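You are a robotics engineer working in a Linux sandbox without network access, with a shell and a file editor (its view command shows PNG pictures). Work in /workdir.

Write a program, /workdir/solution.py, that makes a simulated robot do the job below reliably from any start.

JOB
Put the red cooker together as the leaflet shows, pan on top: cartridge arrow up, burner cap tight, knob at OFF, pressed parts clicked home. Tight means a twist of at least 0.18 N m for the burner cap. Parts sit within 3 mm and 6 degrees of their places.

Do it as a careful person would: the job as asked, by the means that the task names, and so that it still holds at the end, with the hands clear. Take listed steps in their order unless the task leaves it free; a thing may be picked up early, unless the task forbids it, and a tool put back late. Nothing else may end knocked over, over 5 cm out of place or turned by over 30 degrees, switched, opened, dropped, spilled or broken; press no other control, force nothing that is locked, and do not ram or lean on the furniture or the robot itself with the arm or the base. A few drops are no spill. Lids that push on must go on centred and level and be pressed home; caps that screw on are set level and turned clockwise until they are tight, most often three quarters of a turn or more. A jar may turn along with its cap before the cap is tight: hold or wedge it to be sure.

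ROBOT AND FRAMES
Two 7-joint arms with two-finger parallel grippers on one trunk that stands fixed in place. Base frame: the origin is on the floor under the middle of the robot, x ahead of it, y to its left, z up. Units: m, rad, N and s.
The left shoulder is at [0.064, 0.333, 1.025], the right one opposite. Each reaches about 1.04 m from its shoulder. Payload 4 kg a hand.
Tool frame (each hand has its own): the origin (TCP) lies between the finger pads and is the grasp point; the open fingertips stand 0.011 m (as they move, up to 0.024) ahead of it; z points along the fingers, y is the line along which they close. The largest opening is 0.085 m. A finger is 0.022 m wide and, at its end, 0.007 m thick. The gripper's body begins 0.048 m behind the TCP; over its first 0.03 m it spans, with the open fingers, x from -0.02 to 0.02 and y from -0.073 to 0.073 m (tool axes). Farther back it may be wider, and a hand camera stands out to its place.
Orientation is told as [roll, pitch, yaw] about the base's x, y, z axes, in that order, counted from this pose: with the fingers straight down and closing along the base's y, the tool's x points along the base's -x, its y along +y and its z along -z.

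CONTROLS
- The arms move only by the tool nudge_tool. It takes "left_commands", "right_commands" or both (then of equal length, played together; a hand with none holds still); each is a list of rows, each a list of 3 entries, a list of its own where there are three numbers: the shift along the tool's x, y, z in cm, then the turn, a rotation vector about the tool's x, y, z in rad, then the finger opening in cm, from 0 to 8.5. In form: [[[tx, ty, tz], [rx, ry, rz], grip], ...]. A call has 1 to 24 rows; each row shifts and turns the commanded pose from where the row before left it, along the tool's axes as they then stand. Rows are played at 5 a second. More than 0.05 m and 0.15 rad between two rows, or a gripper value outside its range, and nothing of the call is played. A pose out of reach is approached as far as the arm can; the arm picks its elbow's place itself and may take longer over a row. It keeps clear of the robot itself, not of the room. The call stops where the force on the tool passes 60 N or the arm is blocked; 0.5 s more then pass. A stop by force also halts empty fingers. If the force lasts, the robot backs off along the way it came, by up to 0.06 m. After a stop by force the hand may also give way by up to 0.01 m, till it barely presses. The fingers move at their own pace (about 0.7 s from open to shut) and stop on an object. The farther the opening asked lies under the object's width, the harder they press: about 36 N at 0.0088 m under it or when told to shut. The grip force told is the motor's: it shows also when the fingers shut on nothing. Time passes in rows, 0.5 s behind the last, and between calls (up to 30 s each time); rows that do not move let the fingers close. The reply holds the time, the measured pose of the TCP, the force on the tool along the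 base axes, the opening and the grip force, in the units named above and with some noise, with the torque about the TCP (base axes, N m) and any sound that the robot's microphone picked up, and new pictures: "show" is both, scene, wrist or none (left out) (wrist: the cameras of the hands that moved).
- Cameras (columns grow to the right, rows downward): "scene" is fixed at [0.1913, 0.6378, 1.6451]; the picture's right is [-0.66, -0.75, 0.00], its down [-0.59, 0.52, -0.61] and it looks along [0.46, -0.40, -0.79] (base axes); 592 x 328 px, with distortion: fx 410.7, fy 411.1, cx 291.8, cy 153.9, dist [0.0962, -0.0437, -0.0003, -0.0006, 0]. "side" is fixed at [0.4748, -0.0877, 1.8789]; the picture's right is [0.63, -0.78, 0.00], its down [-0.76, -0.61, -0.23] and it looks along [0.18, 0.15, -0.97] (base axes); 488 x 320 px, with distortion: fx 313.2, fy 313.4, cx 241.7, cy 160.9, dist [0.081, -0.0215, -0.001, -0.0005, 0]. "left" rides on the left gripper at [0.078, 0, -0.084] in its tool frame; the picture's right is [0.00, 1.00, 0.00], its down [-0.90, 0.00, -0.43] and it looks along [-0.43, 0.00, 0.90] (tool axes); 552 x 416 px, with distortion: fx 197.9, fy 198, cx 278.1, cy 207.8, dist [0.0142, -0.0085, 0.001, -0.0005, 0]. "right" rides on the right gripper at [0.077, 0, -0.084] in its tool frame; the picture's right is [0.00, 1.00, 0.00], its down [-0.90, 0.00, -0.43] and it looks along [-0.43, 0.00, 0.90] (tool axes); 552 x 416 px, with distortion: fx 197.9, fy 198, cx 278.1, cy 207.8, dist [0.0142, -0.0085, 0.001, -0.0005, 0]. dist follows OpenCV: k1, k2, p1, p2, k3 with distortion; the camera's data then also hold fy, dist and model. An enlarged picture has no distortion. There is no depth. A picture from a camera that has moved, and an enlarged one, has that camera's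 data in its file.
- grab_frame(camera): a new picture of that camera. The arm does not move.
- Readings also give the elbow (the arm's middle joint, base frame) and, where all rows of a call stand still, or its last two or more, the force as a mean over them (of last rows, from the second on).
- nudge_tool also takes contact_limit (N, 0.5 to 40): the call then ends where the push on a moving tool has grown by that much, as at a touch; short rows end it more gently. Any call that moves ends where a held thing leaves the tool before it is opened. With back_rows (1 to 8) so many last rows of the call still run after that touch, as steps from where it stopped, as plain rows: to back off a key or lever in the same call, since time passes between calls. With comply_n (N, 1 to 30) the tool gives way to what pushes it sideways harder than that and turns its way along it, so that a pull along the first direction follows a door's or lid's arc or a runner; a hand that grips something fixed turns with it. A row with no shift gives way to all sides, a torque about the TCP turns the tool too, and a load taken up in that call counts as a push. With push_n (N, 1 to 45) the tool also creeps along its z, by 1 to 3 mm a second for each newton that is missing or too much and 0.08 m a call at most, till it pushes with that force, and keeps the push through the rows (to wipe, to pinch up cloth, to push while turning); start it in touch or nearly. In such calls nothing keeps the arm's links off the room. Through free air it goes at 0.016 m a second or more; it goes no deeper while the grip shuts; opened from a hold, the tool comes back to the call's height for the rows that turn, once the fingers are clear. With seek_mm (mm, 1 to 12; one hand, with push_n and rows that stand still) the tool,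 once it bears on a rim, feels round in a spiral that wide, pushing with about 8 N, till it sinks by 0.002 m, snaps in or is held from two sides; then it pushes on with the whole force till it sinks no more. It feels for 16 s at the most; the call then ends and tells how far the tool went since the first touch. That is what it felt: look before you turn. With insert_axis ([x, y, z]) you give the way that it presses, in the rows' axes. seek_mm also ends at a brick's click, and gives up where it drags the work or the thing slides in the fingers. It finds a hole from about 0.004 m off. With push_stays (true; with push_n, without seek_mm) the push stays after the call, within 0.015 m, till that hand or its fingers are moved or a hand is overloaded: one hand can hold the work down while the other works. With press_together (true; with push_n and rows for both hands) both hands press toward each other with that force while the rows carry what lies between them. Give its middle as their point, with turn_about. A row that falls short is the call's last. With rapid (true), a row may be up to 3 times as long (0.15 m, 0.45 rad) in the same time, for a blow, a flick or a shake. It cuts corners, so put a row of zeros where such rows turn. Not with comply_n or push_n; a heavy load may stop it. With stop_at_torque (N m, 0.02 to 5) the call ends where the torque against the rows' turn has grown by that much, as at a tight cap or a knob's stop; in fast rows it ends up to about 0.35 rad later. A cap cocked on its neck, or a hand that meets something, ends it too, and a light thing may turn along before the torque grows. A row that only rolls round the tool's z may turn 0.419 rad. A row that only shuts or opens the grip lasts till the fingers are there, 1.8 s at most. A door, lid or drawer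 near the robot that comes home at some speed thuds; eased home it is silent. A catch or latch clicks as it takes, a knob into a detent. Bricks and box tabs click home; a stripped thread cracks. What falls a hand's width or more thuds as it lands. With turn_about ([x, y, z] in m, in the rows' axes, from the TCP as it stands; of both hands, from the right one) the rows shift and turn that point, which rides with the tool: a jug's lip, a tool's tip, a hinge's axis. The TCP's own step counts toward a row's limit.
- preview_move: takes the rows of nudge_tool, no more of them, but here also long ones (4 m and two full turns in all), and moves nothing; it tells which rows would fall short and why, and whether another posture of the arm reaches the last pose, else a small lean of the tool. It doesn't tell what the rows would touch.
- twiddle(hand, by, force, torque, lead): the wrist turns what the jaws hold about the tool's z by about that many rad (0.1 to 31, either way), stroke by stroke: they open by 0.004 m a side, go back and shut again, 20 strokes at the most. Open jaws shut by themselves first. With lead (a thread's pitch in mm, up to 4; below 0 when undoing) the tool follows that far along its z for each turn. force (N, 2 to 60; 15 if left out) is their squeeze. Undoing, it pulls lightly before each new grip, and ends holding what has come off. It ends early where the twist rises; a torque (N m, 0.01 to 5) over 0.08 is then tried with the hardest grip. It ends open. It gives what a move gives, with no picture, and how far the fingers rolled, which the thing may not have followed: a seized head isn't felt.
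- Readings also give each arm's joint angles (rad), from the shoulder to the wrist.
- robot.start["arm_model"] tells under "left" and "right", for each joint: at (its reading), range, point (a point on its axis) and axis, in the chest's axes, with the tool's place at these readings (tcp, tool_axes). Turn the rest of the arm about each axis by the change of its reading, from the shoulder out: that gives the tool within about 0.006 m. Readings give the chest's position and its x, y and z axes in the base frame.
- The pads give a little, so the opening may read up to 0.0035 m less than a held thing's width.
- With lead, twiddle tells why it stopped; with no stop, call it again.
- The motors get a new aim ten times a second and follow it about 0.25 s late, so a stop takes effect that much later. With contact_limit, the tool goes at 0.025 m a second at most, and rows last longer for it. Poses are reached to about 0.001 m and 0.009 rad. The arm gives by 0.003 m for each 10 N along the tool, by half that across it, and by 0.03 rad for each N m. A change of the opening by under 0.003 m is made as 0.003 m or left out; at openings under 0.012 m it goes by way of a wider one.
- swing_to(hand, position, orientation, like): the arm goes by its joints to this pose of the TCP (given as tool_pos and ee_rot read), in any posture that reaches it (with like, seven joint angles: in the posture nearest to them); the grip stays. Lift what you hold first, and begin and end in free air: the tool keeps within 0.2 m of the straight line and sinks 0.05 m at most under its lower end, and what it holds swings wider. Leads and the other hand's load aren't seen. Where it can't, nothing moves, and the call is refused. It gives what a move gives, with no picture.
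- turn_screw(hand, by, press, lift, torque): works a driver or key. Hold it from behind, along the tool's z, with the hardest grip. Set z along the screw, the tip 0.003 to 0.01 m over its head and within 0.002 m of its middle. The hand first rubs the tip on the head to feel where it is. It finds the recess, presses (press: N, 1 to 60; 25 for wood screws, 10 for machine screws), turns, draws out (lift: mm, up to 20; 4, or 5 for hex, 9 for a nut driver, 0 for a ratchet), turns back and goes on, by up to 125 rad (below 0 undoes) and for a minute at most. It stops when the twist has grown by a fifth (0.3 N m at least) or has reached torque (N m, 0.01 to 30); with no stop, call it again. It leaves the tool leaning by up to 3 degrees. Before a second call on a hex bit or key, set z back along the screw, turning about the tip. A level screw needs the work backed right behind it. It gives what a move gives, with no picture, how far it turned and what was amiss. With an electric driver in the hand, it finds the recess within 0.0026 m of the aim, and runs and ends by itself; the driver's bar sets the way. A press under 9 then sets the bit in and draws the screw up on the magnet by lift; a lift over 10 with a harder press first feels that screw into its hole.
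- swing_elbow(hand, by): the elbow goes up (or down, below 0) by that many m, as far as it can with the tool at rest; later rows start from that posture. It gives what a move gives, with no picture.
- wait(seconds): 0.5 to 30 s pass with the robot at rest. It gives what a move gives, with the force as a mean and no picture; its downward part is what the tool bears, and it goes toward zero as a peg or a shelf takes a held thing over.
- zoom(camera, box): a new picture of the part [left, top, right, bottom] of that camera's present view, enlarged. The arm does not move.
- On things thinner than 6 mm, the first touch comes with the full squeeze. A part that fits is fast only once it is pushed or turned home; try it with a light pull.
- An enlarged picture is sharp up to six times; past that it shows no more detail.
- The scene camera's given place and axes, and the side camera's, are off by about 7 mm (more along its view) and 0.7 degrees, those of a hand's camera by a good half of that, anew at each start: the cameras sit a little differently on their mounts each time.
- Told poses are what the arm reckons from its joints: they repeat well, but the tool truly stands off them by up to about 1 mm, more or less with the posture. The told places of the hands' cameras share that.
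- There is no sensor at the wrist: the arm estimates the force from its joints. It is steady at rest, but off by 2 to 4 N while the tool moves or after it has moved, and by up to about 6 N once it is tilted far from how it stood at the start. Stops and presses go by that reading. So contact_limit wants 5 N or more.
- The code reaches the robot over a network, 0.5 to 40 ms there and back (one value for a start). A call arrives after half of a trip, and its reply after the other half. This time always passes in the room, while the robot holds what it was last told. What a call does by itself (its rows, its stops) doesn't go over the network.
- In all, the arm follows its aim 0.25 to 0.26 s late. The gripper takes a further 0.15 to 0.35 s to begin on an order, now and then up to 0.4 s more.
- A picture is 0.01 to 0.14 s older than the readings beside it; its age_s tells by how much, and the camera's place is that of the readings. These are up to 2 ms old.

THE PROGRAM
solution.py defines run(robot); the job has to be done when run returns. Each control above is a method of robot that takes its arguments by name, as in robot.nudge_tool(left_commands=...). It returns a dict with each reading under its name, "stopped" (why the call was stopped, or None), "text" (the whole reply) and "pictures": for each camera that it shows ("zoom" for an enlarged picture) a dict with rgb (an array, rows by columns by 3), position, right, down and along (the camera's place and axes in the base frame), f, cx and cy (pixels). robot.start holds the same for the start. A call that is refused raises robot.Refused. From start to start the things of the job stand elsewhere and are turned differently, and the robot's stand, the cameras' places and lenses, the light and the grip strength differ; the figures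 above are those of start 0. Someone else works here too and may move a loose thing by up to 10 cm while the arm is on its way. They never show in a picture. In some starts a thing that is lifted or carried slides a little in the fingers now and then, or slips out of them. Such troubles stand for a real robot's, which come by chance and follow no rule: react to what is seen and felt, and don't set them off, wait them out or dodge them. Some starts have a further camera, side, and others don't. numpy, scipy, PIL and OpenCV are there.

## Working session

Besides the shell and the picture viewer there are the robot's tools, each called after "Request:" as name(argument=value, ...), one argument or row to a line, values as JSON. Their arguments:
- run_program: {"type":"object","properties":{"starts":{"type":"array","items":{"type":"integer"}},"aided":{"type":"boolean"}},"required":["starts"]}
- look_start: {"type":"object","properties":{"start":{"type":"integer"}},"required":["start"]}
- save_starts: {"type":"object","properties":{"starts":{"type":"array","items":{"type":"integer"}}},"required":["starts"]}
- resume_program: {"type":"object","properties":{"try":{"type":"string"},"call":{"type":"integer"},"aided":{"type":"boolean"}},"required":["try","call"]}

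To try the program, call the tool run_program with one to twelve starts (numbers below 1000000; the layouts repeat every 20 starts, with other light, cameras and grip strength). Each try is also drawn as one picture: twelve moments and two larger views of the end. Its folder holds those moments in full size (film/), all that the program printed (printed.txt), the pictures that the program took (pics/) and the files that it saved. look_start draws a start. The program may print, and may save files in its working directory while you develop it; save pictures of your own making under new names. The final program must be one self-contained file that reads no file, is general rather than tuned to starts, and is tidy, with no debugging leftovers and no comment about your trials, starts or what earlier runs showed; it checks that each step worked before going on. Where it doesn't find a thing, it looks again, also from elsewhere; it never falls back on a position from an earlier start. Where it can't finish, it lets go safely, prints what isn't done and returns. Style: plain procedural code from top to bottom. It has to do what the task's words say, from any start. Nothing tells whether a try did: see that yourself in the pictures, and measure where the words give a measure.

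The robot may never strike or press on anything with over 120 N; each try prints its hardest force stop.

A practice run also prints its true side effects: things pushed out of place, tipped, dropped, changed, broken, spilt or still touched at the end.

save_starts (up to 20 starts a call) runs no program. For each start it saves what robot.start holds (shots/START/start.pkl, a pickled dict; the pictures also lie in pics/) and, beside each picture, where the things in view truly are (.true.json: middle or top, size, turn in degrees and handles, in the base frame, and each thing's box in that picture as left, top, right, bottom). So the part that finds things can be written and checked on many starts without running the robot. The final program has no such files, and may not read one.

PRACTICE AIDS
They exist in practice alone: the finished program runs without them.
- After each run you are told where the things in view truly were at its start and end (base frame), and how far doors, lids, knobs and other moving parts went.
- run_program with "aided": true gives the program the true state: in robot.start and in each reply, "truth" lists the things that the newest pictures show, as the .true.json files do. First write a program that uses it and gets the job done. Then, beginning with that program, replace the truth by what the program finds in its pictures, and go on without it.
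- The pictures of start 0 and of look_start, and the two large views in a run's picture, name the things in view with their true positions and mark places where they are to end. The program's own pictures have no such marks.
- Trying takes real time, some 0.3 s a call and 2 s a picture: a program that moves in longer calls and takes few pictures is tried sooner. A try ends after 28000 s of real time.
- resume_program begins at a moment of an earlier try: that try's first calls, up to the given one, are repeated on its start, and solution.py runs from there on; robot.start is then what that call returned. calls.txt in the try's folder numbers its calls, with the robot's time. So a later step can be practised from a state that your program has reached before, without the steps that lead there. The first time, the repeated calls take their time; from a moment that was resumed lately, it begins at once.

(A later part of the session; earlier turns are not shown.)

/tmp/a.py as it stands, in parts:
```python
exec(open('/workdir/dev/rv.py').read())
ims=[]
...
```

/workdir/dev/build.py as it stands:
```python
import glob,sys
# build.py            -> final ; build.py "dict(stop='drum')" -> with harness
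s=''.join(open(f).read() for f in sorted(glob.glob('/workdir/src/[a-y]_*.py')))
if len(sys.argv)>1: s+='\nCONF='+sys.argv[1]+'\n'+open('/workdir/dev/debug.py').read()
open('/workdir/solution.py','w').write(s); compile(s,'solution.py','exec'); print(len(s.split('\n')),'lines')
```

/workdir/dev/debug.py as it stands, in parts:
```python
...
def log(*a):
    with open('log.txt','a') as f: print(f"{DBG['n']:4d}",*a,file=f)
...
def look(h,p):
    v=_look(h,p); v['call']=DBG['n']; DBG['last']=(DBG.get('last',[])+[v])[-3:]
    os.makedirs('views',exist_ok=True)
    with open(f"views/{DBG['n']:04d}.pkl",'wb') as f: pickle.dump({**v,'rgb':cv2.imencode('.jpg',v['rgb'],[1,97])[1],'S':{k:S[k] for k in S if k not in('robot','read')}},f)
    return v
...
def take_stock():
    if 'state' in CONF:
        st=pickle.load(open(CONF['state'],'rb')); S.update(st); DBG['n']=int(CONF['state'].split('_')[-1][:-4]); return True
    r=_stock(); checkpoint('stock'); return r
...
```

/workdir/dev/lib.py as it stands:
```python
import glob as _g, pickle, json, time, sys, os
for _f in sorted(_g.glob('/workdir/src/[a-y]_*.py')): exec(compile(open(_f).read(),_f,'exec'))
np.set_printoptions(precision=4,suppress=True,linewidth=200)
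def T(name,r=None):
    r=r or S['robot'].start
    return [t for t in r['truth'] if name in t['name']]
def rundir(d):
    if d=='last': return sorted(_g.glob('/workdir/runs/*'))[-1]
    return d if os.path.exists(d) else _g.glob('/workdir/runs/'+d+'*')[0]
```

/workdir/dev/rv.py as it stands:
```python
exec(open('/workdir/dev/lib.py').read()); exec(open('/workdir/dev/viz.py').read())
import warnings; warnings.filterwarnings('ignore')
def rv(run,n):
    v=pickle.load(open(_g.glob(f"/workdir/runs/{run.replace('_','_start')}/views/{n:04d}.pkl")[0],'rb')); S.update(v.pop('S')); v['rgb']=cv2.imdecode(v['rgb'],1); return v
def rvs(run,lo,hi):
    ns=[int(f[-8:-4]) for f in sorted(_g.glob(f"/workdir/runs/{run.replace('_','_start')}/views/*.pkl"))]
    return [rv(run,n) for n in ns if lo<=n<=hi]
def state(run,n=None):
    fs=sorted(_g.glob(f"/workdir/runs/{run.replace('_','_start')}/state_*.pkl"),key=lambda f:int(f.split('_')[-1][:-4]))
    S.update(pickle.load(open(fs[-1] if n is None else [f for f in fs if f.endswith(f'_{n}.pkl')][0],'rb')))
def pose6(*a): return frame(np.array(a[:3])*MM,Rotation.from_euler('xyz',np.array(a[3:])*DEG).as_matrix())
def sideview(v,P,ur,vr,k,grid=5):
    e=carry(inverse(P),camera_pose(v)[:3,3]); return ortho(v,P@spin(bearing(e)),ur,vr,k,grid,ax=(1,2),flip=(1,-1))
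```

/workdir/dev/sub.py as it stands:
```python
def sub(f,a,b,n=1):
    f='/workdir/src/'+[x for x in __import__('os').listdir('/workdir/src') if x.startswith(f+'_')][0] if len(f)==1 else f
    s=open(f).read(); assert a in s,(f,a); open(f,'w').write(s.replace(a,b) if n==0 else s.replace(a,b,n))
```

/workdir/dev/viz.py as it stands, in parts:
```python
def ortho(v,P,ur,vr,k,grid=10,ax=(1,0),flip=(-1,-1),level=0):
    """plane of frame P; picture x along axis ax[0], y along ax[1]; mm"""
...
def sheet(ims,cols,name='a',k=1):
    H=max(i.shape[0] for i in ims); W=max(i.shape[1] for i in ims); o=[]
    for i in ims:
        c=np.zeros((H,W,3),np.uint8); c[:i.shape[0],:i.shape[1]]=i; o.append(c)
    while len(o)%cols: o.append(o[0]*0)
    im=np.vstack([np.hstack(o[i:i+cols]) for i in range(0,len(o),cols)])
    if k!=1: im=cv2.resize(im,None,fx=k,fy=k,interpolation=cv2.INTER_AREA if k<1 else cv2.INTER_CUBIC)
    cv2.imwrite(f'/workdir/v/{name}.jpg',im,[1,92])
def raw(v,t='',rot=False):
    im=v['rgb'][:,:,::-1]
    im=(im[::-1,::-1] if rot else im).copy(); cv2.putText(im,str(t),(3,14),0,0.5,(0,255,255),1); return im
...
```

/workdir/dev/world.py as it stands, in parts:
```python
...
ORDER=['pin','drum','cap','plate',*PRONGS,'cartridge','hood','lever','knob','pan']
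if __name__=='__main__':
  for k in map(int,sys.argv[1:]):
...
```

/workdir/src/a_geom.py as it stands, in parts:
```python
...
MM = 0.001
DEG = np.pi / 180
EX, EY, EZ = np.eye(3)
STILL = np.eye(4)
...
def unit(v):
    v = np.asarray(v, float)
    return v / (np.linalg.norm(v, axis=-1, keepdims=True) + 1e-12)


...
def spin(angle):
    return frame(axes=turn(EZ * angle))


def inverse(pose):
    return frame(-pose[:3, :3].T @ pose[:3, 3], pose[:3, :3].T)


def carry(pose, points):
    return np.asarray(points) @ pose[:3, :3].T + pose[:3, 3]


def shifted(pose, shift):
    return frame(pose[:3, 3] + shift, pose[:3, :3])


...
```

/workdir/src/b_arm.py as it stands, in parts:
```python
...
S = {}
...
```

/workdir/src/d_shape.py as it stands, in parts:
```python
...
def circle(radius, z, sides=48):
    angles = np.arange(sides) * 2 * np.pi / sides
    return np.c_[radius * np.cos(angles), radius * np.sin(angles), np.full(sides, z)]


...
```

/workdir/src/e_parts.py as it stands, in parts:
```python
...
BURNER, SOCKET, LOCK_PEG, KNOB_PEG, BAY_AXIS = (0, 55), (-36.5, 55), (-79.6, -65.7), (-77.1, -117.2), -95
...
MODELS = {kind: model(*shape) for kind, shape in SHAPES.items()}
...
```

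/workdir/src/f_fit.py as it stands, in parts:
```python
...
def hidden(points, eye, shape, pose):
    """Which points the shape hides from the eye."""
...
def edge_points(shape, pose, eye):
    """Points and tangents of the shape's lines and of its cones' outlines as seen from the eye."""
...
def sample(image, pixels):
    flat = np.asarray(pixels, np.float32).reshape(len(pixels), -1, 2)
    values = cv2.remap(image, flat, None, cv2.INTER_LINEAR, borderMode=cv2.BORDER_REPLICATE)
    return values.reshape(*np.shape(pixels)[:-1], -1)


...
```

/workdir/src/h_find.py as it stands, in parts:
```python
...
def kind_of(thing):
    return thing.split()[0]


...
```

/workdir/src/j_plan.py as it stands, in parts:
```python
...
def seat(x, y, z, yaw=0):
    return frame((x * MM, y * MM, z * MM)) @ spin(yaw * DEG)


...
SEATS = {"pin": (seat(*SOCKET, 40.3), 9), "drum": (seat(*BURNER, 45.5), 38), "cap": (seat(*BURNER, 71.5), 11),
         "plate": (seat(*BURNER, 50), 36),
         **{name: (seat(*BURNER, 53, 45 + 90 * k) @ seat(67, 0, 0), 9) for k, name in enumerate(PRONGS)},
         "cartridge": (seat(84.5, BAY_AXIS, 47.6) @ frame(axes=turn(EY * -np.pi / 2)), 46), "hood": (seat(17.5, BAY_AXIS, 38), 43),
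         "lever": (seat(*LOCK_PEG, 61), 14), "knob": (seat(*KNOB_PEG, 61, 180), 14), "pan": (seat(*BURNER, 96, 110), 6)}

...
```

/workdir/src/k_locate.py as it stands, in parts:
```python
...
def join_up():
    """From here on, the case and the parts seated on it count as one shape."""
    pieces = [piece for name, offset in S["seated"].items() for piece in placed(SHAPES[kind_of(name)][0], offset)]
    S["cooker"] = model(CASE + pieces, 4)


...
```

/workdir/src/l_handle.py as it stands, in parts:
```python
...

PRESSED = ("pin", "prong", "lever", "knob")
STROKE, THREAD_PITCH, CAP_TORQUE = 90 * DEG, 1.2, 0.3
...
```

View /workdir/v/a.jpg

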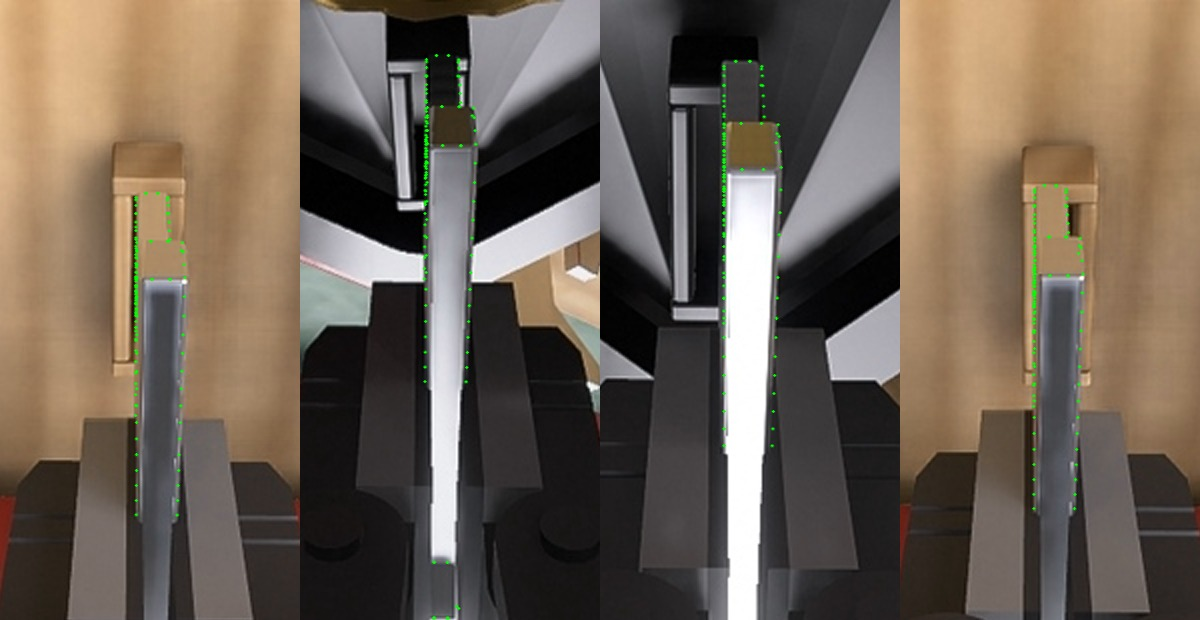

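```bash
cd /workdir && python3 - <<'EOF'
exec(open('/workdir/dev/sub.py').read())
sub('dev/debug.py',"if k not in('robot','read')}","if k not in('robot','read','cooker')}",0)
sub('dev/debug.py',"S.update(st); ","S.update(st); [S['where'].pop(k,0) for k in S['seated']]; join_up(); ")
sub('dev/rv.py',"S.update(v.pop('S')); ","S.update(v.pop('S')); [S['where'].pop(k,0) for k in S['seated']]; join_up(); ")
sub('dev/rv.py',"][0],'rb')))\ndef pose6","][0],'rb'))); [S['where'].pop(k,0) for k in S['seated']]; join_up()\ndef pose6")
EOF
python3 /tmp/a.py | tail -2;  python3 dev/build.py "dict(state='/workdir/st/state_188.pkl',once=SEATS,stop='hood')"
```

```text
[682.8  71.6 752.4  -0.   -0.    0.3] 0.41319923123899366 [682.9  71.7 752.4  -0.    0.    0.6]
[683.6  71.7 752.   -0.   -0.    0.6] 0.50191498523557 [681.7  73.  752.1   0.   -0.    1. ]
1707 lines
```

Request:
resume_program(
  try="016_start11",
  call=188,
)

```text
start 11: the program ran to its end; ended at 699 s after 162 calls; force stops 0; side effects: none; picture: runs/018_start11/film.png
truly, at the start (base frame, m): red cooker case middle [0.682, 0.073, 0.794], turned -89.0 degrees; burner drum middle [0.578, 0.556, 0.76], turned 89.0 degrees; square drip plate middle [0.716, 0.48, 0.759], turned -92.0 degrees; pan prong middle [0.81, 0.285, 0.777], turned -89.0 degrees; pan prong middle [0.765, 0.285, 0.777], turned -89.0 degrees; pan prong middle [0.72, 0.284, 0.777], turned -89.0 degrees; pan prong middle [0.675, 0.284, 0.777], turned -89.0 degrees; short orange cartridge middle [0.599, -0.186, 0.786], turned -179.0 degrees; cartridge hood middle [0.783, -0.168, 0.783], turned 84.0 degrees; little custard pan middle [0.655, -0.391, 0.801], turned -90.0 degrees; spark pin middle [0.519, 0.102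, 0.758], turned 147.0 degrees; burner cap middle [0.569, 0.412, 0.76], turned -89.0 degrees; pointer knob middle [0.53, 0.276, 0.766], turned -43.0 degrees; lever grip middle [0.494, 0.209, 0.749], turned 20.0 degrees
truly, at the end (base frame, m): red cooker case middle [0.683, 0.073, 0.794], turned -89.0 degrees; burner drum middle [0.682, 0.128, 0.811], turned 60.0 degrees; square drip plate middle [0.684, 0.127, 0.809], turned -89.0 degrees; pan prong middle [0.732, 0.08, 0.83], turned -45.0 degrees; pan prong middle [0.637, 0.078, 0.83], turned -134.0 degrees; pan prong middle [0.637, 0.173, 0.83], turned 136.0 degrees; pan prong middle [0.731, 0.174, 0.83], turned 46.0 degrees; short orange cartridge middle [0.703, -0.022, 0.8], turned 91.0 degrees; cartridge hood middle [0.783, -0.168, 0.783], turned 84.0 degrees; little custard pan middle [0.655, -0.392, 0.801], turned -90.0 degrees; spark pin middle [0.646, 0.127, 0.812], turned -123.0 degrees; burner cap middle [0.682, 0.128, 0.832], turned -95.0 degrees; pointer knob middle [0.531, 0.276, 0.766], turned -43.0 degrees; lever grip middle [0.494, 0.209, 0.749], turned 20.0 degrees; cooker board middle [0.683, 0.078, 0.763], turned -89.0 degrees; cooker leaflet middle [1.024, 0.07, 0.873], turned -102.0 degrees
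[]
```

```bash
cd /workdir && dev/lg 018_11 | cut -c1-170
```

```text
 193 best prong 1 675.1 283.3 751.8 -0.3 -0.3 -89.2 |case -5.7 211.6 -0.6 -0.3 -0.3 -89.8 0.69 0.37 1s pic 1
 193 PLAN prong 1 ('left', 'seat', 'cost 0.2', 'tilt 10', 'w 4/20/20', 'lean 10') 0s
 200 took prong 1 True w 3.8 t=451
 201 {cl14} F [ 0. 1.9 -1.1] w 3.8 | 
 202 hold prong 1 True w 3.8 shift [-0.2 -0.2 -0.4] turn [-0.1 0. -0.5] 0.48 0.47 0.37 0.32 0.36 pic 2
 205 hold prong 1 True w 3.8 shift [0.1 0.4 0. ] turn [-0.2 0.1 -0.1] 0.76 0.76 0.76 0.56 0.54 pic 3
 207 case True moved 0.6 -0.4 -0.2 -0.0 -0.0 -0.1 0.54 0.47 pic 4
 210 {cl6} F [ 0.4 -0.7 1. ] w 3.8 | row 8 : TOUCH
 210 NOTE touch prong 1 -0.1
 211 {cl20} F [ 0.5 -0.6 0.8] w 3.8 | row 7 : TOUCH
 212 {cl32} F [ 0.2 -0.6 3.7] w 3.8 | row 10 : TOUCH
 213 {cl40} F [-0.1 2.4 5. ] w 3.8 | row 16 : TOUCH
 213 NOTE pressed prong 1 -9.3
 220 best prong 1 730.9 174.9 805.4 -0.1 -0.0 45.6 |case 48.3 103.1 53.2 -0.1 -0.0 45.1 0.79 0.51 1s pic 5
 220 home? prong 1 True [ 0.2 -0.2 0.4]
 220 ===== prong 1 True call 220 t=486 real 75
 225 best prong 2 720.5 284.4 751.6 0.0 0.2 -89.3 |case 38.9 212.7 -0.5 0.0 0.2 -89.8 0.74 0.51 1s pic 6
 225 PLAN prong 2 ('left', 'seat', 'cost 0.0', 'tilt 0', 'w 4/20/20', 'lean 0') 0s
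 234 took prong 2 True w 3.8 t=510
 235 {cl14} F [ 0.3 1.2 -0.8] w 3.8 | 
 236 hold prong 2 True w 3.8 shift [ 0.1 -0.2 -0.2] turn [ 0. -0. -0.1] 0.43 0.43 0.34 0.43 0.42 pic 7
 238 hold prong 2 True w 3.8 shift [ 0.1 0.1 -0.2] turn [-0.2 0. -0.1] 0.60 0.60 0.60 0.60 0.60 pic 8
 240 case True moved -0.3 0.3 -0.2 0.0 -0.0 -0.1 0.60 0.55 pic 9
 244 {cl6} F [0.4 0.2 0.8] w 3.8 | row 8 : TOUCH
 244 NOTE touch prong 2 -0.2
 245 {cl20} F [ 0.5 -0.1 0.6] w 3.8 | row 6 : TOUCH
 246 {cl32} F [0.6 0.6 0.3] w 3.8 | row 9 : TOUCH
 247 {cl40} F [-2.6 0.7 1.2] w 3.8 | row 14 : TOUCH
 247 NOTE pressed prong 2 -9.9
 254 best prong 2 637.0 174.0 805.6 -0.1 0.2 135.5 |case -45.6 102.7 53.6 -0.1 0.2 135.2 0.83 0.48 1s pic 10
 254 home? prong 2 True [ 0.7 -0.2 0.5]
 254 ===== prong 2 True call 254 t=541 real 147
 259 best prong 3 765.4 284.4 752.1 -0.3 -0.3 -89.5 |case 83.6 212.2 0.1 -0.3 -0.3 -89.9 0.73 0.42 1s pic 11
 259 PLAN prong 3 ('left', 'seat', 'cost 0.3', 'tilt 0', 'w 4/21/20', 'lean 3') 0s
 265 took prong 3 True w 3.8 t=561
 266 {cl14} F [ 1.9 2.5 -0.3] w 3.8 | 
 267 hold prong 3 True w 3.8 shift [-0.3 0.3 -0.1] turn [-1.1 0.1 -0. ] 0.38 0.37 0.34 0.37 0.34 pic 12
 269 hold prong 3 True w 3.8 shift [ 0.1 -0.2 -0.1] turn [ 0.6 -0.1 -0.2] 0.49 0.49 0.41 0.39 0.38 pic 13
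 271 case True moved 0.0 0.6 0.1 -0.0 0.0 0.3 0.38 0.54 pic 14
 275 {cl6} F [0. 0.7 1. ] w 3.8 | row 8 : TOUCH
 275 NOTE touch prong 3 -0.1
 276 {cl20} F [0.3 0.7 1.7] w 3.8 | row 6 : TOUCH
 277 {cl32} F [0.2 0.1 1.6] w 3.8 | row 9 : TOUCH
 278 {cl40} F [0.3 0.6 2.6] w 3.8 | row 15 : TOUCH
 278 NOTE pressed prong 3 -11.4
 286 best prong 3 636.5 78.7 805.8 0.0 -0.0 -134.3 |case -46.7 7.1 53.7 0.0 0.0 -135.0 0.79 0.55 1s pic 15
 286 home? prong 3 True [ 1.2 -0. 0.3]
 286 ===== prong 3 True call 286 t=594 real 216
 292 best prong 4 810.5 284.9 752.7 -0.2 -0.1 -89.5 |case 130.0 211.1 0.6 -0.2 -0.1 -90.2 0.81 0.49 1s pic 16
 292 PLAN prong 4 ('left', 'seat', 'cost 1.4', 'tilt 10', 'w 4/24/20', 'lean 13') 0s
 300 took prong 4 True w 3.8 t=618
 301 {cl14} F [0.7 0.4 0.1] w 3.8 | 
 302 hold prong 4 True w 3.8 shift [0. 0.1 0. ] turn [-0.2 0.4 -0.2] 0.49 0.49 0.53 0.35 0.38 pic 17
 304 hold prong 4 True w 3.8 shift [ 0.1 -0.2 0. ] turn [ 0.1 0. -0.3] 0.62 0.56 0.60 0.41 0.55 pic 18
 306 case True moved -0.8 -0.8 0.1 0.0 -0.0 -0.2 0.55 0.47 pic 19
 310 {cl6} F [1.5 1.2 0.4] w 3.8 | row 9 : TOUCH
 310 NOTE touch prong 4 -0.8
 311 {cl20} F [1.4 1.3 1. ] w 3.8 | row 7 : TOUCH
 312 {cl32} F [0.4 0.8 2.9] w 3.8 | row 11 : TOUCH
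 313 {cl40} F [-1.8 1.6 2.9] w 3.8 | row 17 : TOUCH
 313 NOTE pressed prong 4 -9.6
 320 best prong 4 732.1 79.0 804.8 -0.3 -0.2 -44.8 |case 49.7 7.2 52.5 -0.3 -0.2 -45.3 0.84 0.42 1s pic 20
 320 home? prong 4 True [ 1.5 -0.8 0.6]
 320 ===== prong 4 True call 320 t=649 real 291
 326 best cartridge 599.1 -118.8 786.1 -91.6 -88.9 -177.9 |case -85.0 -189.5 33.9 -91.5 -88.9 -178.5 0.82 1s pic 21
 326 PLAN cartridge ('right', 'seat', 'cost 4.2', 'tilt 75', 'w 65/81/72', 'lean 15') 0s
 334 took cartridge True w 64.6 t=674
 335 {cl14} F [ 1.4 -1.5 -2.7] w 64.6 | 
 336 hold cartridge True w 64.6 shift [ 0.1 -0. 0.1] turn [-0.1 0. -0.1] 0.67 0.67 0.67 0.51 0.67 pic 22
 338 hold cartridge True w 64.6 shift [ 0.3 -0.1 -0.4] turn [0.1 0.1 0.1] 0.68 0.68 0.68 0.60 0.54 pic 23
 340 case True moved 0.1 1.7 -0.1 -0.0 -0.0 -0.0 0.54 0.45 pic 24
 343 {cl6} F [-0.5 -2.2 0.3] w 64.6 | row 20 : TOUCH
 343 NOTE touch cartridge 0.3
 350 best cartridge 769.3 -21.9 800.6 31.3 -90.0 -30.8 |case 85.9 -95.7 48.4 30.8 -90.0 -30.8 0.80 1s pic 25
 350 home? cartridge True [1.5 0.9 0.1]
 350 ===== cartridge True call 350 t=699 real 338
 350 END real 338
```

```bash
cd /workdir && cat > /tmp/a.py <<'EOF'
exec(open('/workdir/dev/rv.py').read())
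vs=rvs('018_11',344,350)
a=[raw(v,v['call']) for v in vs]
vs=rvs('013_11',26,40)
a+=[ortho(v,S['where']['case'],(-155,-35),(-75,110),2.2,grid=20,level=25) for v in vs[-3:]]
a=a[:2]+[np.hstack(a[2:4])[:416],np.hstack(a[4:])[:416]]
sheet(a,2,k=1.2)
EOF
python3 /tmp/a.py
```

```text
(no output)
```

View /workdir/v/a.jpg

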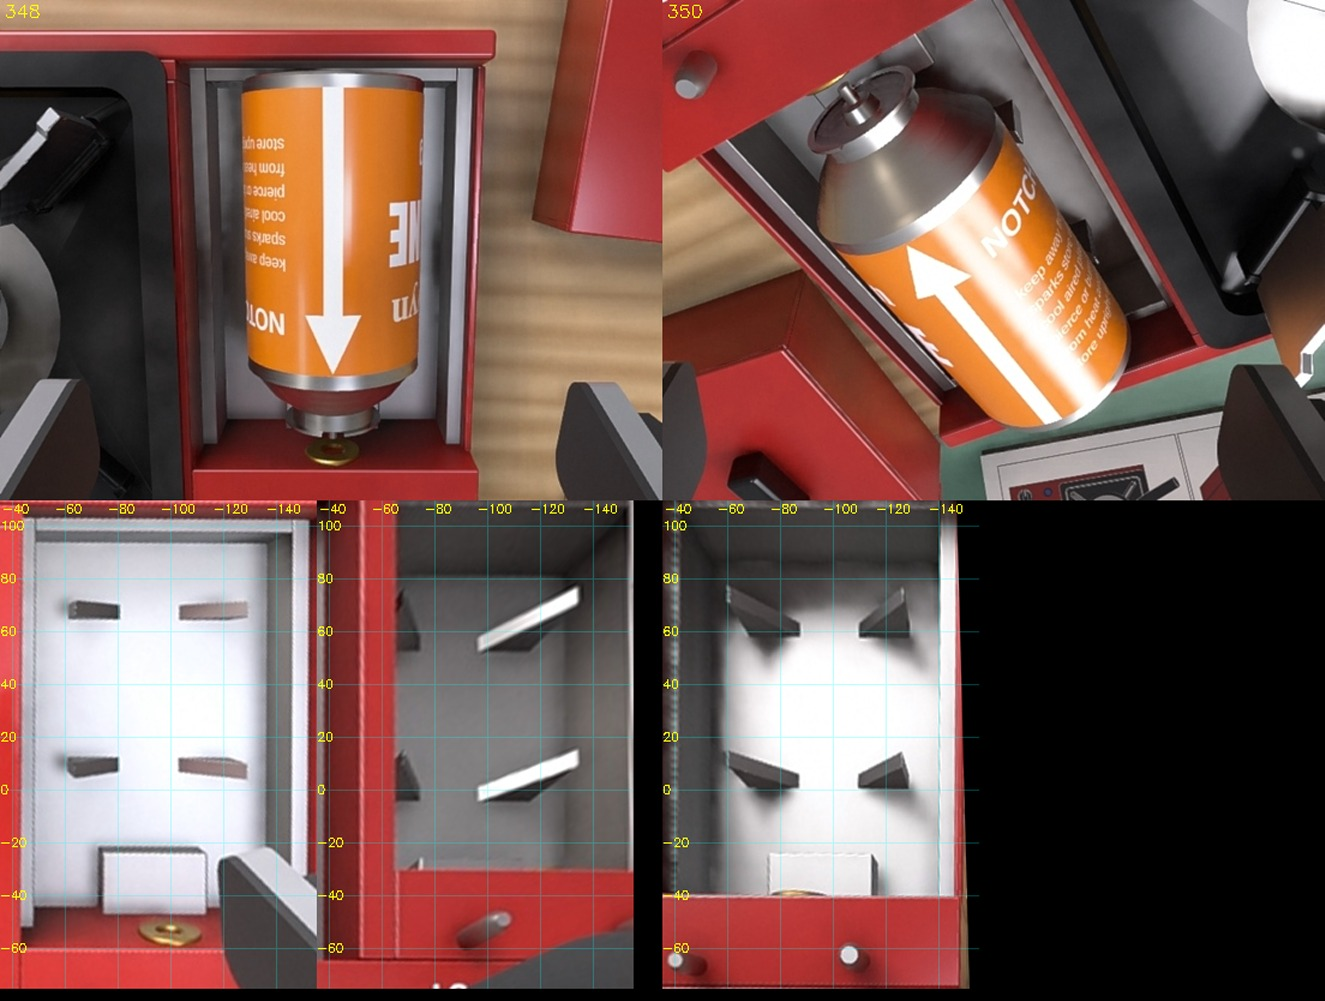

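```bash
cd /workdir && cat dev/mm.py | head -20; for r in 003_start0 004_start0 005_start0 008_start3; do echo $r $(ls runs/$r/pics/*.png | wc -l); done; grep -n "84.5" -r runs/00*/solution.py dev/*.py | head -5; sed -n 1,200p runs/008_start3/solution.py | tail -32 | cut -c1-200
```

```text
import cv2,glob,numpy as np,sys,os
# usage: mm.py rundir|last pattern cols [first last] [rot] 
a=sys.argv
d=a[1]
if d=='last': d=sorted(glob.glob('/workdir/runs/*'))[-1]
elif not os.path.exists(d): d=glob.glob('/workdir/runs/'+d+'*')[0]
f=sorted(glob.glob(d+'/pics/*'+a[2]+'*.png')+glob.glob(d+'/*'+a[2]+'*.jpg'))
f=[x for x in f if '/000_' not in x]
cols=int(a[3])
if len(a)>4 and a[4]!='-':
    sel=[]
    for part in a[4].split(','):
        if ':' in part: lo,hi=part.split(':'); sel+=f[int(lo or 0):int(hi) if hi else None]
        else: sel.append(f[int(part)])
    f=sel
rot=len(a)>5 and a[5]=='r'
k=float(a[6]) if len(a)>6 else 1
ims=[]
for x in f:
    im=cv2.imread(x)
003_start0 10
004_start0 14
005_start0 35
008_start3 18
exec(open('/workdir/dev/lib.py').read())
def run(robot):
    begin(robot); V=[]
    for h,y in(('right',-0.3),('left',0.35)):
        swing_arm(h,frame([0.5,y,1.08],tool_axes(np.zeros(3),0)))
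    def snap(h,pts,tag,**k):
        v=look(h,pts); v['tag']=tag; v['tool']=tool_pose(h); v.update(k); V.append(v)
    c=np.array([0.55,0.2,0.95])
    move('left',frame(c,tool_axes(np.zeros(3),0)),rest=2)
    P=looking_pose('right',c+[0,0,0.09],0.36,80*DEG,-90*DEG,-90*DEG); print(reach_margin('right',P),P[:3,3])
    move('right',P,rest=2)
    for tw,w in((0,0.085),(90,0.085),(90,0.04),(90,0.012),(-90,0.012),(0,0.012),(45,0.012)):
        set_grip('left',w)
        move('left',frame(c,tool_axes(np.zeros(3),tw*DEG)),rest=3)
        snap('right',ball(c+[0,0,0.1],0.16),'big',other=tool_pose('left'),w=opening('left'))
        snap('right',ball(c+[0,0,0.03],0.07),'small',other=tool_pose('left'),w=opening('left'))
    move('right',frame([0.5,-0.3,1.08],tool_axes(np.zeros(3),0)))
    for tw in (90,-90):
      move('left',frame([0.7,0.33,0.88],tool_axes(np.zeros(3),tw*DEG)),rest=2)
      for x in (0.76,0.77,0.78,0.785,0.79,0.795,0.80):
        P=frame([x,0.33,0.86],tool_axes(np.zeros(3),tw*DEG)); t=S['read']['t']
        r=move('left',P,rest=2); print(x,tool_pose('left')[:3,3],turn_vector(tool_pose('left')@inverse(P)),np.round(S['read']['left_joint angles'],2),force('left'),round(S['read']['t']-t,1),r['stopped
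      S['aim']['left']=tool_pose('left')
    pickle.dump((V,{k:S[k] for k in('mount','told_mount','lens')}),open('views.pkl','wb'))
```

```bash
cd /workdir && python3 dev/mm.py 005_start0 zoom 8 - n 0.33
```

```text
/workdir/runs/005_start0 30
```

View /workdir/v/a.jpg

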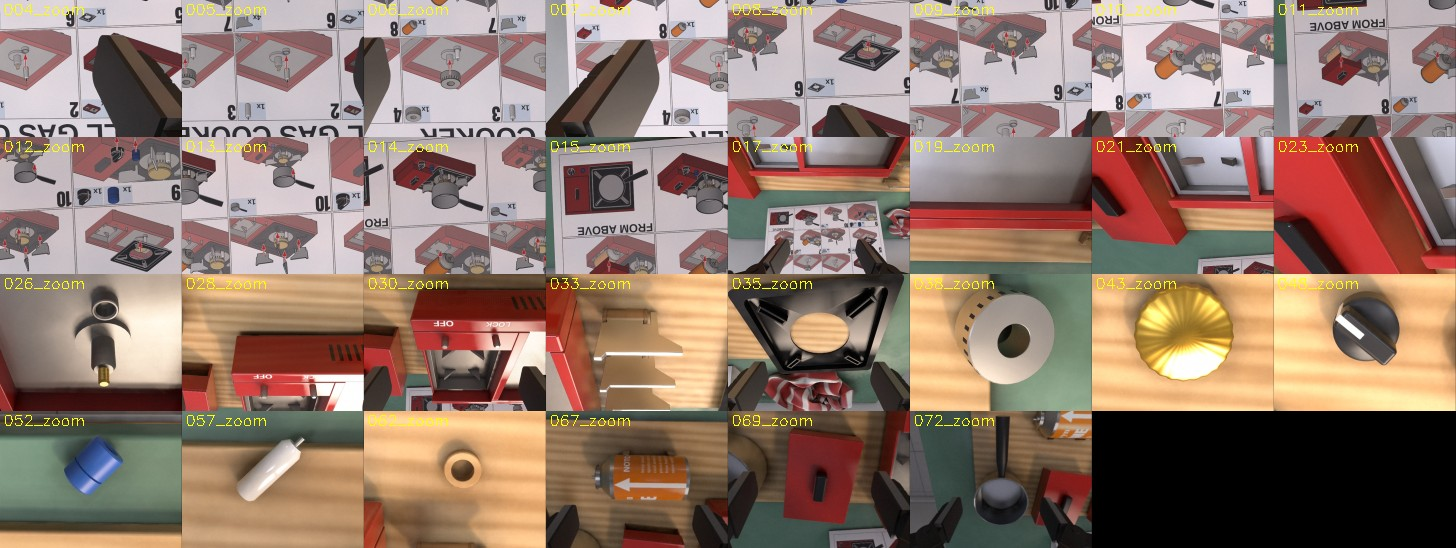

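```bash
cd /workdir && python3 - <<'EOF'
import cv2,numpy as np
L=lambda n: cv2.imread(f'runs/005_start0/pics/{n:03d}_zoom.png')[::-1,::-1]
def c(n,x0,y0,w,h): return cv2.resize(L(n)[y0:y0+h,x0:x0+w],(700,int(700*h/w)),interpolation=cv2.INTER_CUBIC)
a=np.hstack([c(10,130,110,340,255),c(11,140,100,340,255)]); b=np.hstack([c(12,100,200,288,216),c(15,150,130,380,285)])
cv2.imwrite('v/a.jpg',np.vstack([a,b]),[1,92])
EOF
```

```text
(no output)
```

View /workdir/v/a.jpg

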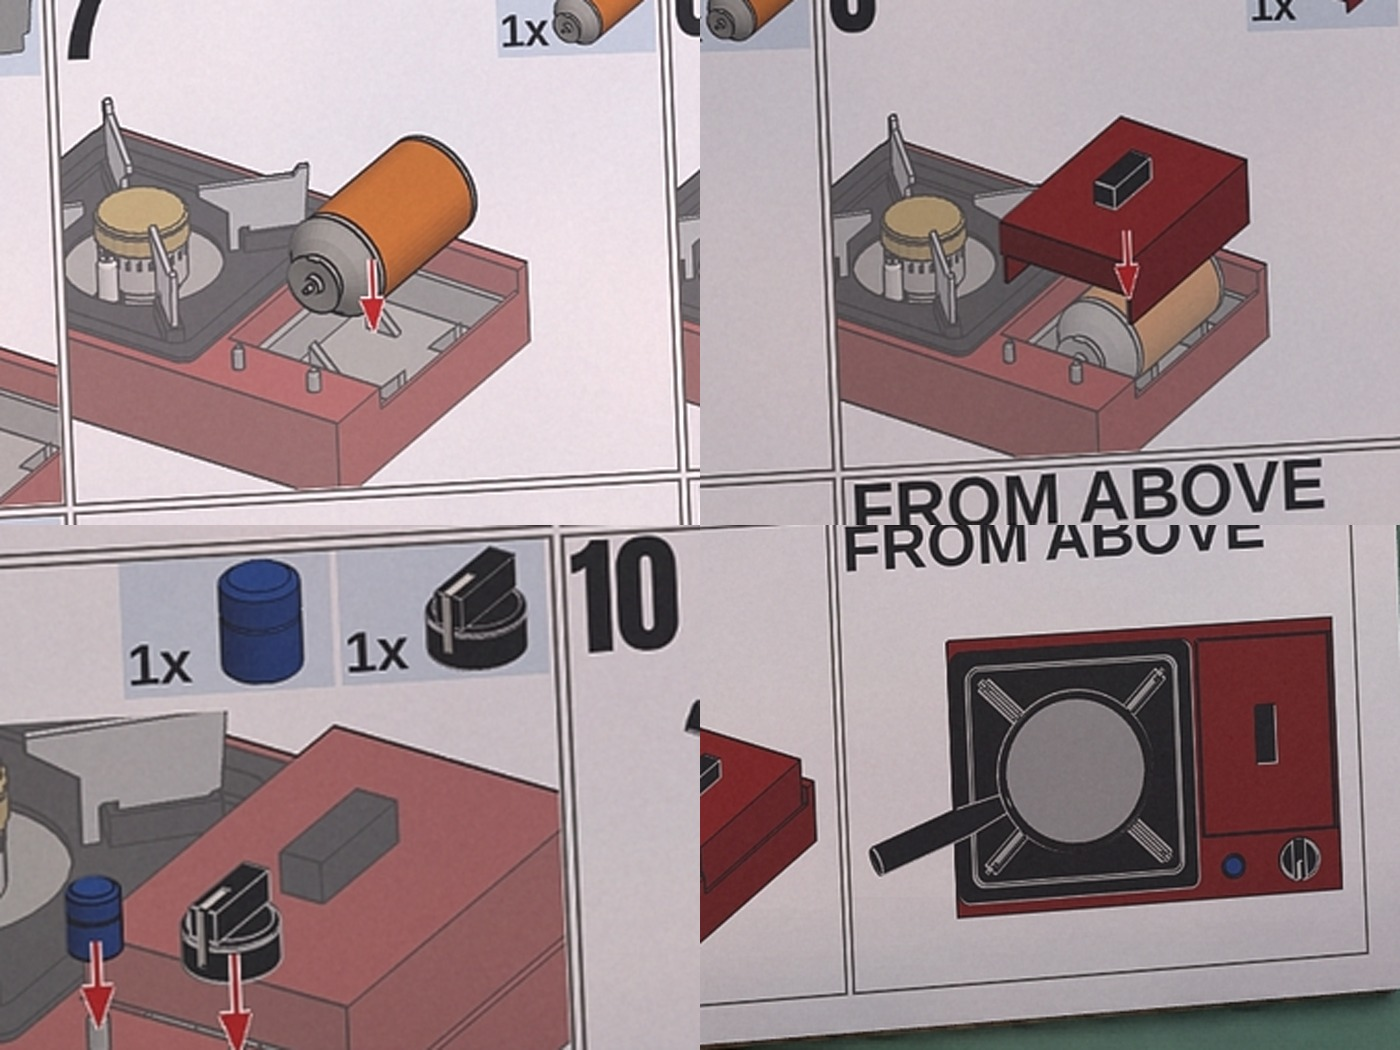

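```bash
cd /workdir && cat > dev/leaf.py <<'EOF'
exec(open('/workdir/dev/rv.py').read())
from scipy.optimize import least_squares
L=lambda n: cv2.imread(f'/workdir/runs/005_start0/pics/{n:03d}_zoom.png')[::-1,::-1].copy()
def proj(c,X):
    X=X*10; w=1+(X@c[:8].reshape(2,4)[:,:3].T+c[:8].reshape(2,4)[:,3]-[276,208])@c[8:10]*1e-3
    return [276,208]+(X@c[:8].reshape(2,4)[:,:3].T+c[:8].reshape(2,4)[:,3]-[276,208])/w[:,None]
def go(n,pts,parts,free,fixed=(),show=(0,0,552,416),occl=()):
    im=L(n); g=cv2.GaussianBlur(np.log(im.astype(np.float32).mean(2)+20),(0,0),0.6)
    X=np.array([p[0] for p in pts])*MM; u=np.array([p[1] for p in pts])
    c=np.r_[np.linalg.lstsq(np.c_[X*10,np.ones(len(X))],u,rcond=None)[0].T.ravel(),0,0]
    d=np.zeros(len(free))
    def poses(d):
        P={k:v.copy() for k,v in parts.items()}
        for (k,ax),x in zip(free,d):
            for kk in P:
                if kk.startswith(k):
                    if ax<3: P[kk][ax,3]+=x*MM
                    else: P[kk]=P[kk]@spin(x*DEG)
        return P
    for it,reach in enumerate((4,3,3,2,2,1.5,1.5)):
        A=c[:8].reshape(2,4)[:,:3]; w=unit(np.cross(A[0],A[1])); w*=np.sign(w[2]); eye=w*30
        P=poses(d); M=[]
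        for k in P:
            if k in occl: continue
            sh=MODELS[kind_of(k)]; p,t=edge_points(sh,P[k],eye); keep=np.ones(len(p),bool)
            for kk in P: keep&=~hidden(p+w*0.0007,eye,MODELS[kind_of(kk)],P[kk])
            p,t=p[keep],t[keep]; px=proj(c,p); a=unit(proj(c,p+1e-4*t)-px); nn=a[:,::-1]*[1,-1]
            st=np.arange(-reach,reach+.01,0.1); f=lambda o: sample(g,px[:,None]+nn[:,None]*(st+o)[:,None])[...,0]
            r=np.minimum(f(1.5),f(-1.5))-f(0); r2=f(1.5)+f(-1.5)-2*f(0)
            j=(r2*np.exp(-0.5*(st/reach)**2)).argmax(1); i=np.arange(len(j)); ok=(r2[i,j]>0.15)&(j>0)&(j<len(st)-1)&(px>3).all(1)&(px<[548,412]).all(1)
            M.append((k,carry(inverse(P[k]),p[ok]),nn[ok],(px+nn*st[j][:,None])[ok]))
        def res(z):
            Q=poses(z[10:]); return np.r_[np.concatenate([((proj(z,carry(Q[k],p))-q)*nn).sum(1) for k,p,nn,q in M]),z[8:10]*0.3,z[10:]*0.02]
        r=least_squares(res,np.r_[c,d],loss='cauchy',f_scale=0.35); c,d=r.x[:10],r.x[10:]
    sd=np.sqrt(np.diag(np.linalg.inv(r.jac.T@r.jac)))[10:]*0.3
    print(n,'rms %.2f'%np.median(abs(r.fun)),[(k,'xyzr'[ax],round((parts[[q for q in parts if q.startswith(k)][0]][ax,3]*1e3 if ax<3 else 0)+x,1),round(s,1)) for (k,ax),x,s in zip(free,d,sd)])
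    K=700/show[2]; o=cv2.resize(im[show[1]:show[1]+show[3],show[0]:show[0]+show[2]],None,fx=K,fy=K,interpolation=cv2.INTER_CUBIC); Q=poses(d)
    for k,p,nn,q in M:
        for x in (proj(c,carry(Q[k],p))-show[:2]+0.5)*K-0.5: cv2.circle(o,tuple(int(v*8) for v in x),7,(0,255,0),-1,cv2.LINE_AA,3)
    return o
S0={k:v[0] for k,v in SEATS.items()}; base={'case':STILL,**{k:S0[k] for k in list(S0)[:8]}}
f=lambda x,y,ox,oy,k=700/340:(x/k+ox,y/k+oy)
p8=[((-101.7,-150,60.8),f(398,410,140,100)),((101.7,-150,60.8),f(567,264,140,100)),((101.7,-150,7),f(569,335,140,100)),((-79.6,-65.7,74.6),f(308,345,140,100)),((-77.1,-117.2,74.6),f(376,366,140,100)),((0,55,88),f(224,215,140,100)),((70.7,125.7,103),f(193,116,140,100))]
p7=[((-101.7,-150,60.8),f(337,422,130,110)),((101.7,-150,60.8),f(527,262,130,110)),((101.7,-150,7),f(529,342,130,110)),((-79.6,-65.7,74.6),f(238,348,130,110)),((-77.1,-117.2,74.6),f(314,371,130,110)),((0,55,88),f(141,207,130,110)),((70.7,125.7,103),f(108,99,130,110))]
fr=[('plate',2),('prong',2),('cap',2),('pin',2)]
if __name__=='__main__':
  a=go(11,p8,{**base,'cartridge':S0['cartridge'],'hood':shifted(S0['hood'],EZ*0.085)},fr+[('cartridge',0),('cartridge',2),('hood',0),('hood',2)],show=(190,140,240,190))
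  b=go(10,p7,{**base,'cartridge':shifted(S0['cartridge'],EZ*0.075)},fr+[('cartridge',0),('cartridge',2)],show=(150,140,240,190))
  sheet([a,b],2)
EOF
python3 dev/leaf.py
```

```text
11 rms 0.30 [('plate', 'z', np.float64(47.6), np.float64(0.1)), ('prong', 'z', np.float64(52.0), np.float64(0.1)), ('cap', 'z', np.float64(70.9), np.float64(0.1)), ('pin', 'z', np.float64(40.1), np.float64(0.2)), ('cartridge', 'x', np.float64(85.1), np.float64(0.2)), ('cartridge', 'z', np.float64(47.3), np.float64(0.2)), ('hood', 'x', np.float64(27.8), np.float64(0.3)), ('hood', 'z', np.float64(113.3), np.float64(0.3))]
10 rms 0.30 [('plate', 'z', np.float64(47.5), np.float64(0.1)), ('prong', 'z', np.float64(51.9), np.float64(0.1)), ('cap', 'z', np.float64(70.8), np.float64(0.1)), ('pin', 'z', np.float64(39.9), np.float64(0.2)), ('cartridge', 'x', np.float64(84.7), np.float64(0.3)), ('cartridge', 'z', np.float64(117.2), np.float64(0.2))]
```

View /workdir/v/a.jpg

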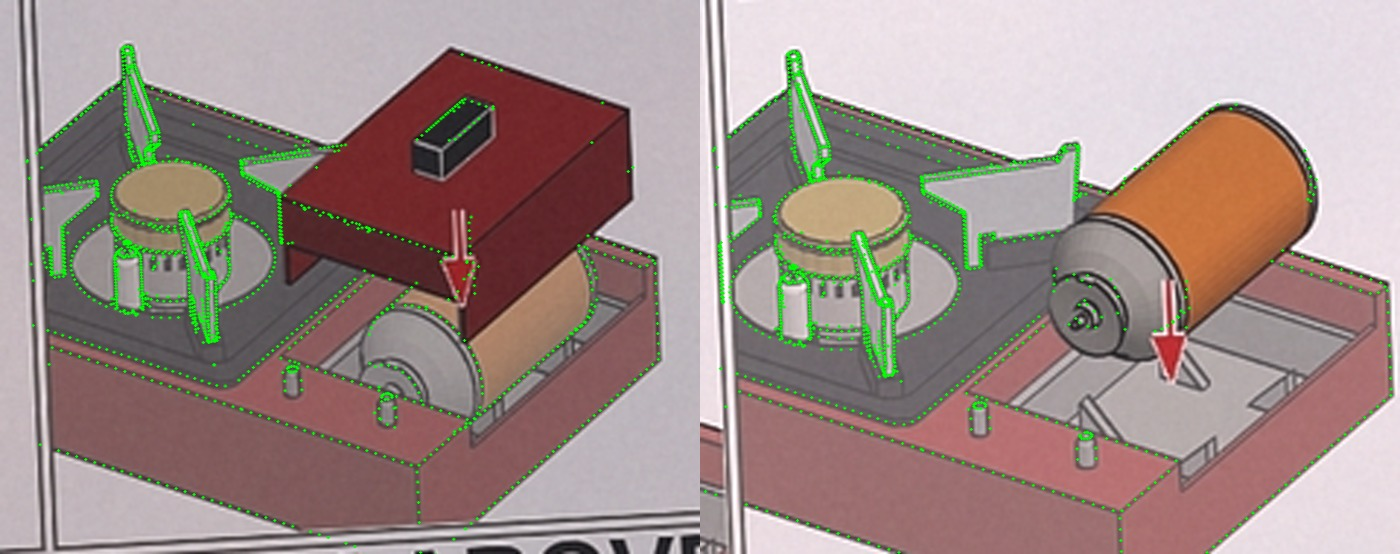

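```bash
cd /workdir && cat > /tmp/a.py <<'EOF'
__name__='x'
exec(open('/workdir/dev/leaf.py').read())
g=lambda x,y:f(x,y,150,130,700/380)
p=[((101.7,150,z),g(247,117)) for z in(0,60)]+[((101.7,-150,z),g(631,92)) for z in(0,60)]+[((-101.7,-150,z),g(642,364)) for z in(0,60)]+[((-101.7,150,z),g(257,393)) for z in(0,60)]
im=L(15); H=cv2.getPerspectiveTransform(np.float32([q[1] for q in p[::2]]),np.float32([[(260-q[0][1])*3,(115-q[0][0])*3] for q in p[::2]]))
o=cv2.warpPerspective(im,H,(1290,700),flags=cv2.INTER_CUBIC); o=cv2.convertScaleAbs(o,alpha=1.6)
for k in ('pan','hood','knob','lever','case','plate'):
    P=S0.get(k,STILL); pts,_=edge_points(MODELS[k],P,np.array([0,0.05,30]))
    for q in pts[::2]*1e3: cv2.circle(o,(int((260-q[1])*24),int((115-q[0])*24)),9,(0,255,0),-1,cv2.LINE_AA,3)
cv2.imwrite('/workdir/v/a.jpg',o)
EOF
python3 /tmp/a.py
```

```text
(no output)
```

View /workdir/v/a.jpg

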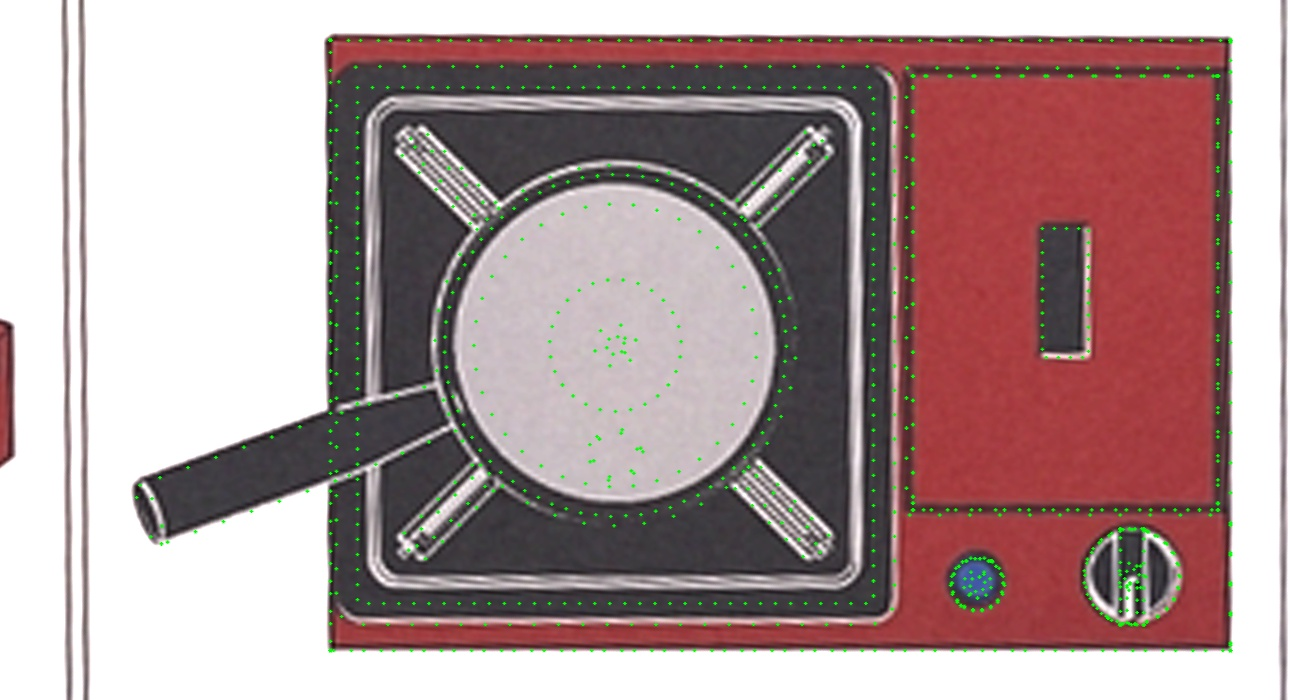

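```bash
cd /workdir && python3 - <<'EOF'
exec(open('/workdir/dev/sub.py').read())
sub('j','seat(84.5, BAY_AXIS','seat(85, BAY_AXIS'); sub('j','seat(*BURNER, 96, 110)','seat(*BURNER, 98, 110)')
sub('l','PRESSED = ("pin", "prong", "lever", "knob")','PRESSED = ("pin", "lever", "knob")')
EOF
python3 dev/build.py "dict(state='/workdir/runs/018_start11/state_350.pkl',once=SEATS)"
```

```text
1707 lines
```

Request:
resume_program(
  try="018_start11",
  call=350,
)

```text
start 11: the program ran to its end; ended at 766 s after 42 calls; force stops 0; side effects: none; picture: runs/019_start11/film.png
truly, at the start (base frame, m): red cooker case middle [0.682, 0.073, 0.794], turned -89.0 degrees; burner drum middle [0.578, 0.556, 0.76], turned 89.0 degrees; square drip plate middle [0.716, 0.48, 0.759], turned -92.0 degrees; pan prong middle [0.81, 0.285, 0.777], turned -89.0 degrees; pan prong middle [0.765, 0.285, 0.777], turned -89.0 degrees; pan prong middle [0.72, 0.284, 0.777], turned -89.0 degrees; pan prong middle [0.675, 0.284, 0.777], turned -89.0 degrees; short orange cartridge middle [0.599, -0.186, 0.786], turned -179.0 degrees; cartridge hood middle [0.783, -0.168, 0.783], turned 84.0 degrees; little custard pan middle [0.655, -0.391, 0.801], turned -90.0 degrees; spark pin middle [0.519, 0.102, 0.758], turned 147.0 degrees; burner cap middle [0.569, 0.412, 0.76], turned -89.0 degrees; pointer knob middle [0.53, 0.276, 0.766], turned -43.0 degrees; lever grip middle [0.494, 0.209, 0.749], turned 20.0 degrees
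truly, at the end (base frame, m): red cooker case middle [0.683, 0.073, 0.794], turned -89.0 degrees; burner drum middle [0.682, 0.128, 0.811], turned 60.0 degrees; square drip plate middle [0.684, 0.127, 0.809], turned -89.0 degrees; pan prong middle [0.732, 0.08, 0.83], turned -45.0 degrees; pan prong middle [0.637, 0.078, 0.83], turned -134.0 degrees; pan prong middle [0.637, 0.173, 0.83], turned 136.0 degrees; pan prong middle [0.731, 0.174, 0.83], turned 46.0 degrees; short orange cartridge middle [0.703, -0.022, 0.8], turned 91.0 degrees; cartridge hood middle [0.784, -0.237, 0.783], turned -179.0 degrees; little custard pan middle [0.655, -0.392, 0.801], turned -90.0 degrees; spark pin middle [0.646, 0.127, 0.812], turned -123.0 degrees; burner cap middle [0.682, 0.128, 0.832], turned -95.0 degrees; pointer knob middle [0.531, 0.276, 0.766], turned -43.0 degrees; lever grip middle [0.494, 0.209, 0.749], turned 20.0 degrees; cooker board middle [0.683, 0.078, 0.763], turned -89.0 degrees; cooker leaflet middle [1.024, 0.07, 0.873], turned -102.0 degrees
['hood FAILED']
```

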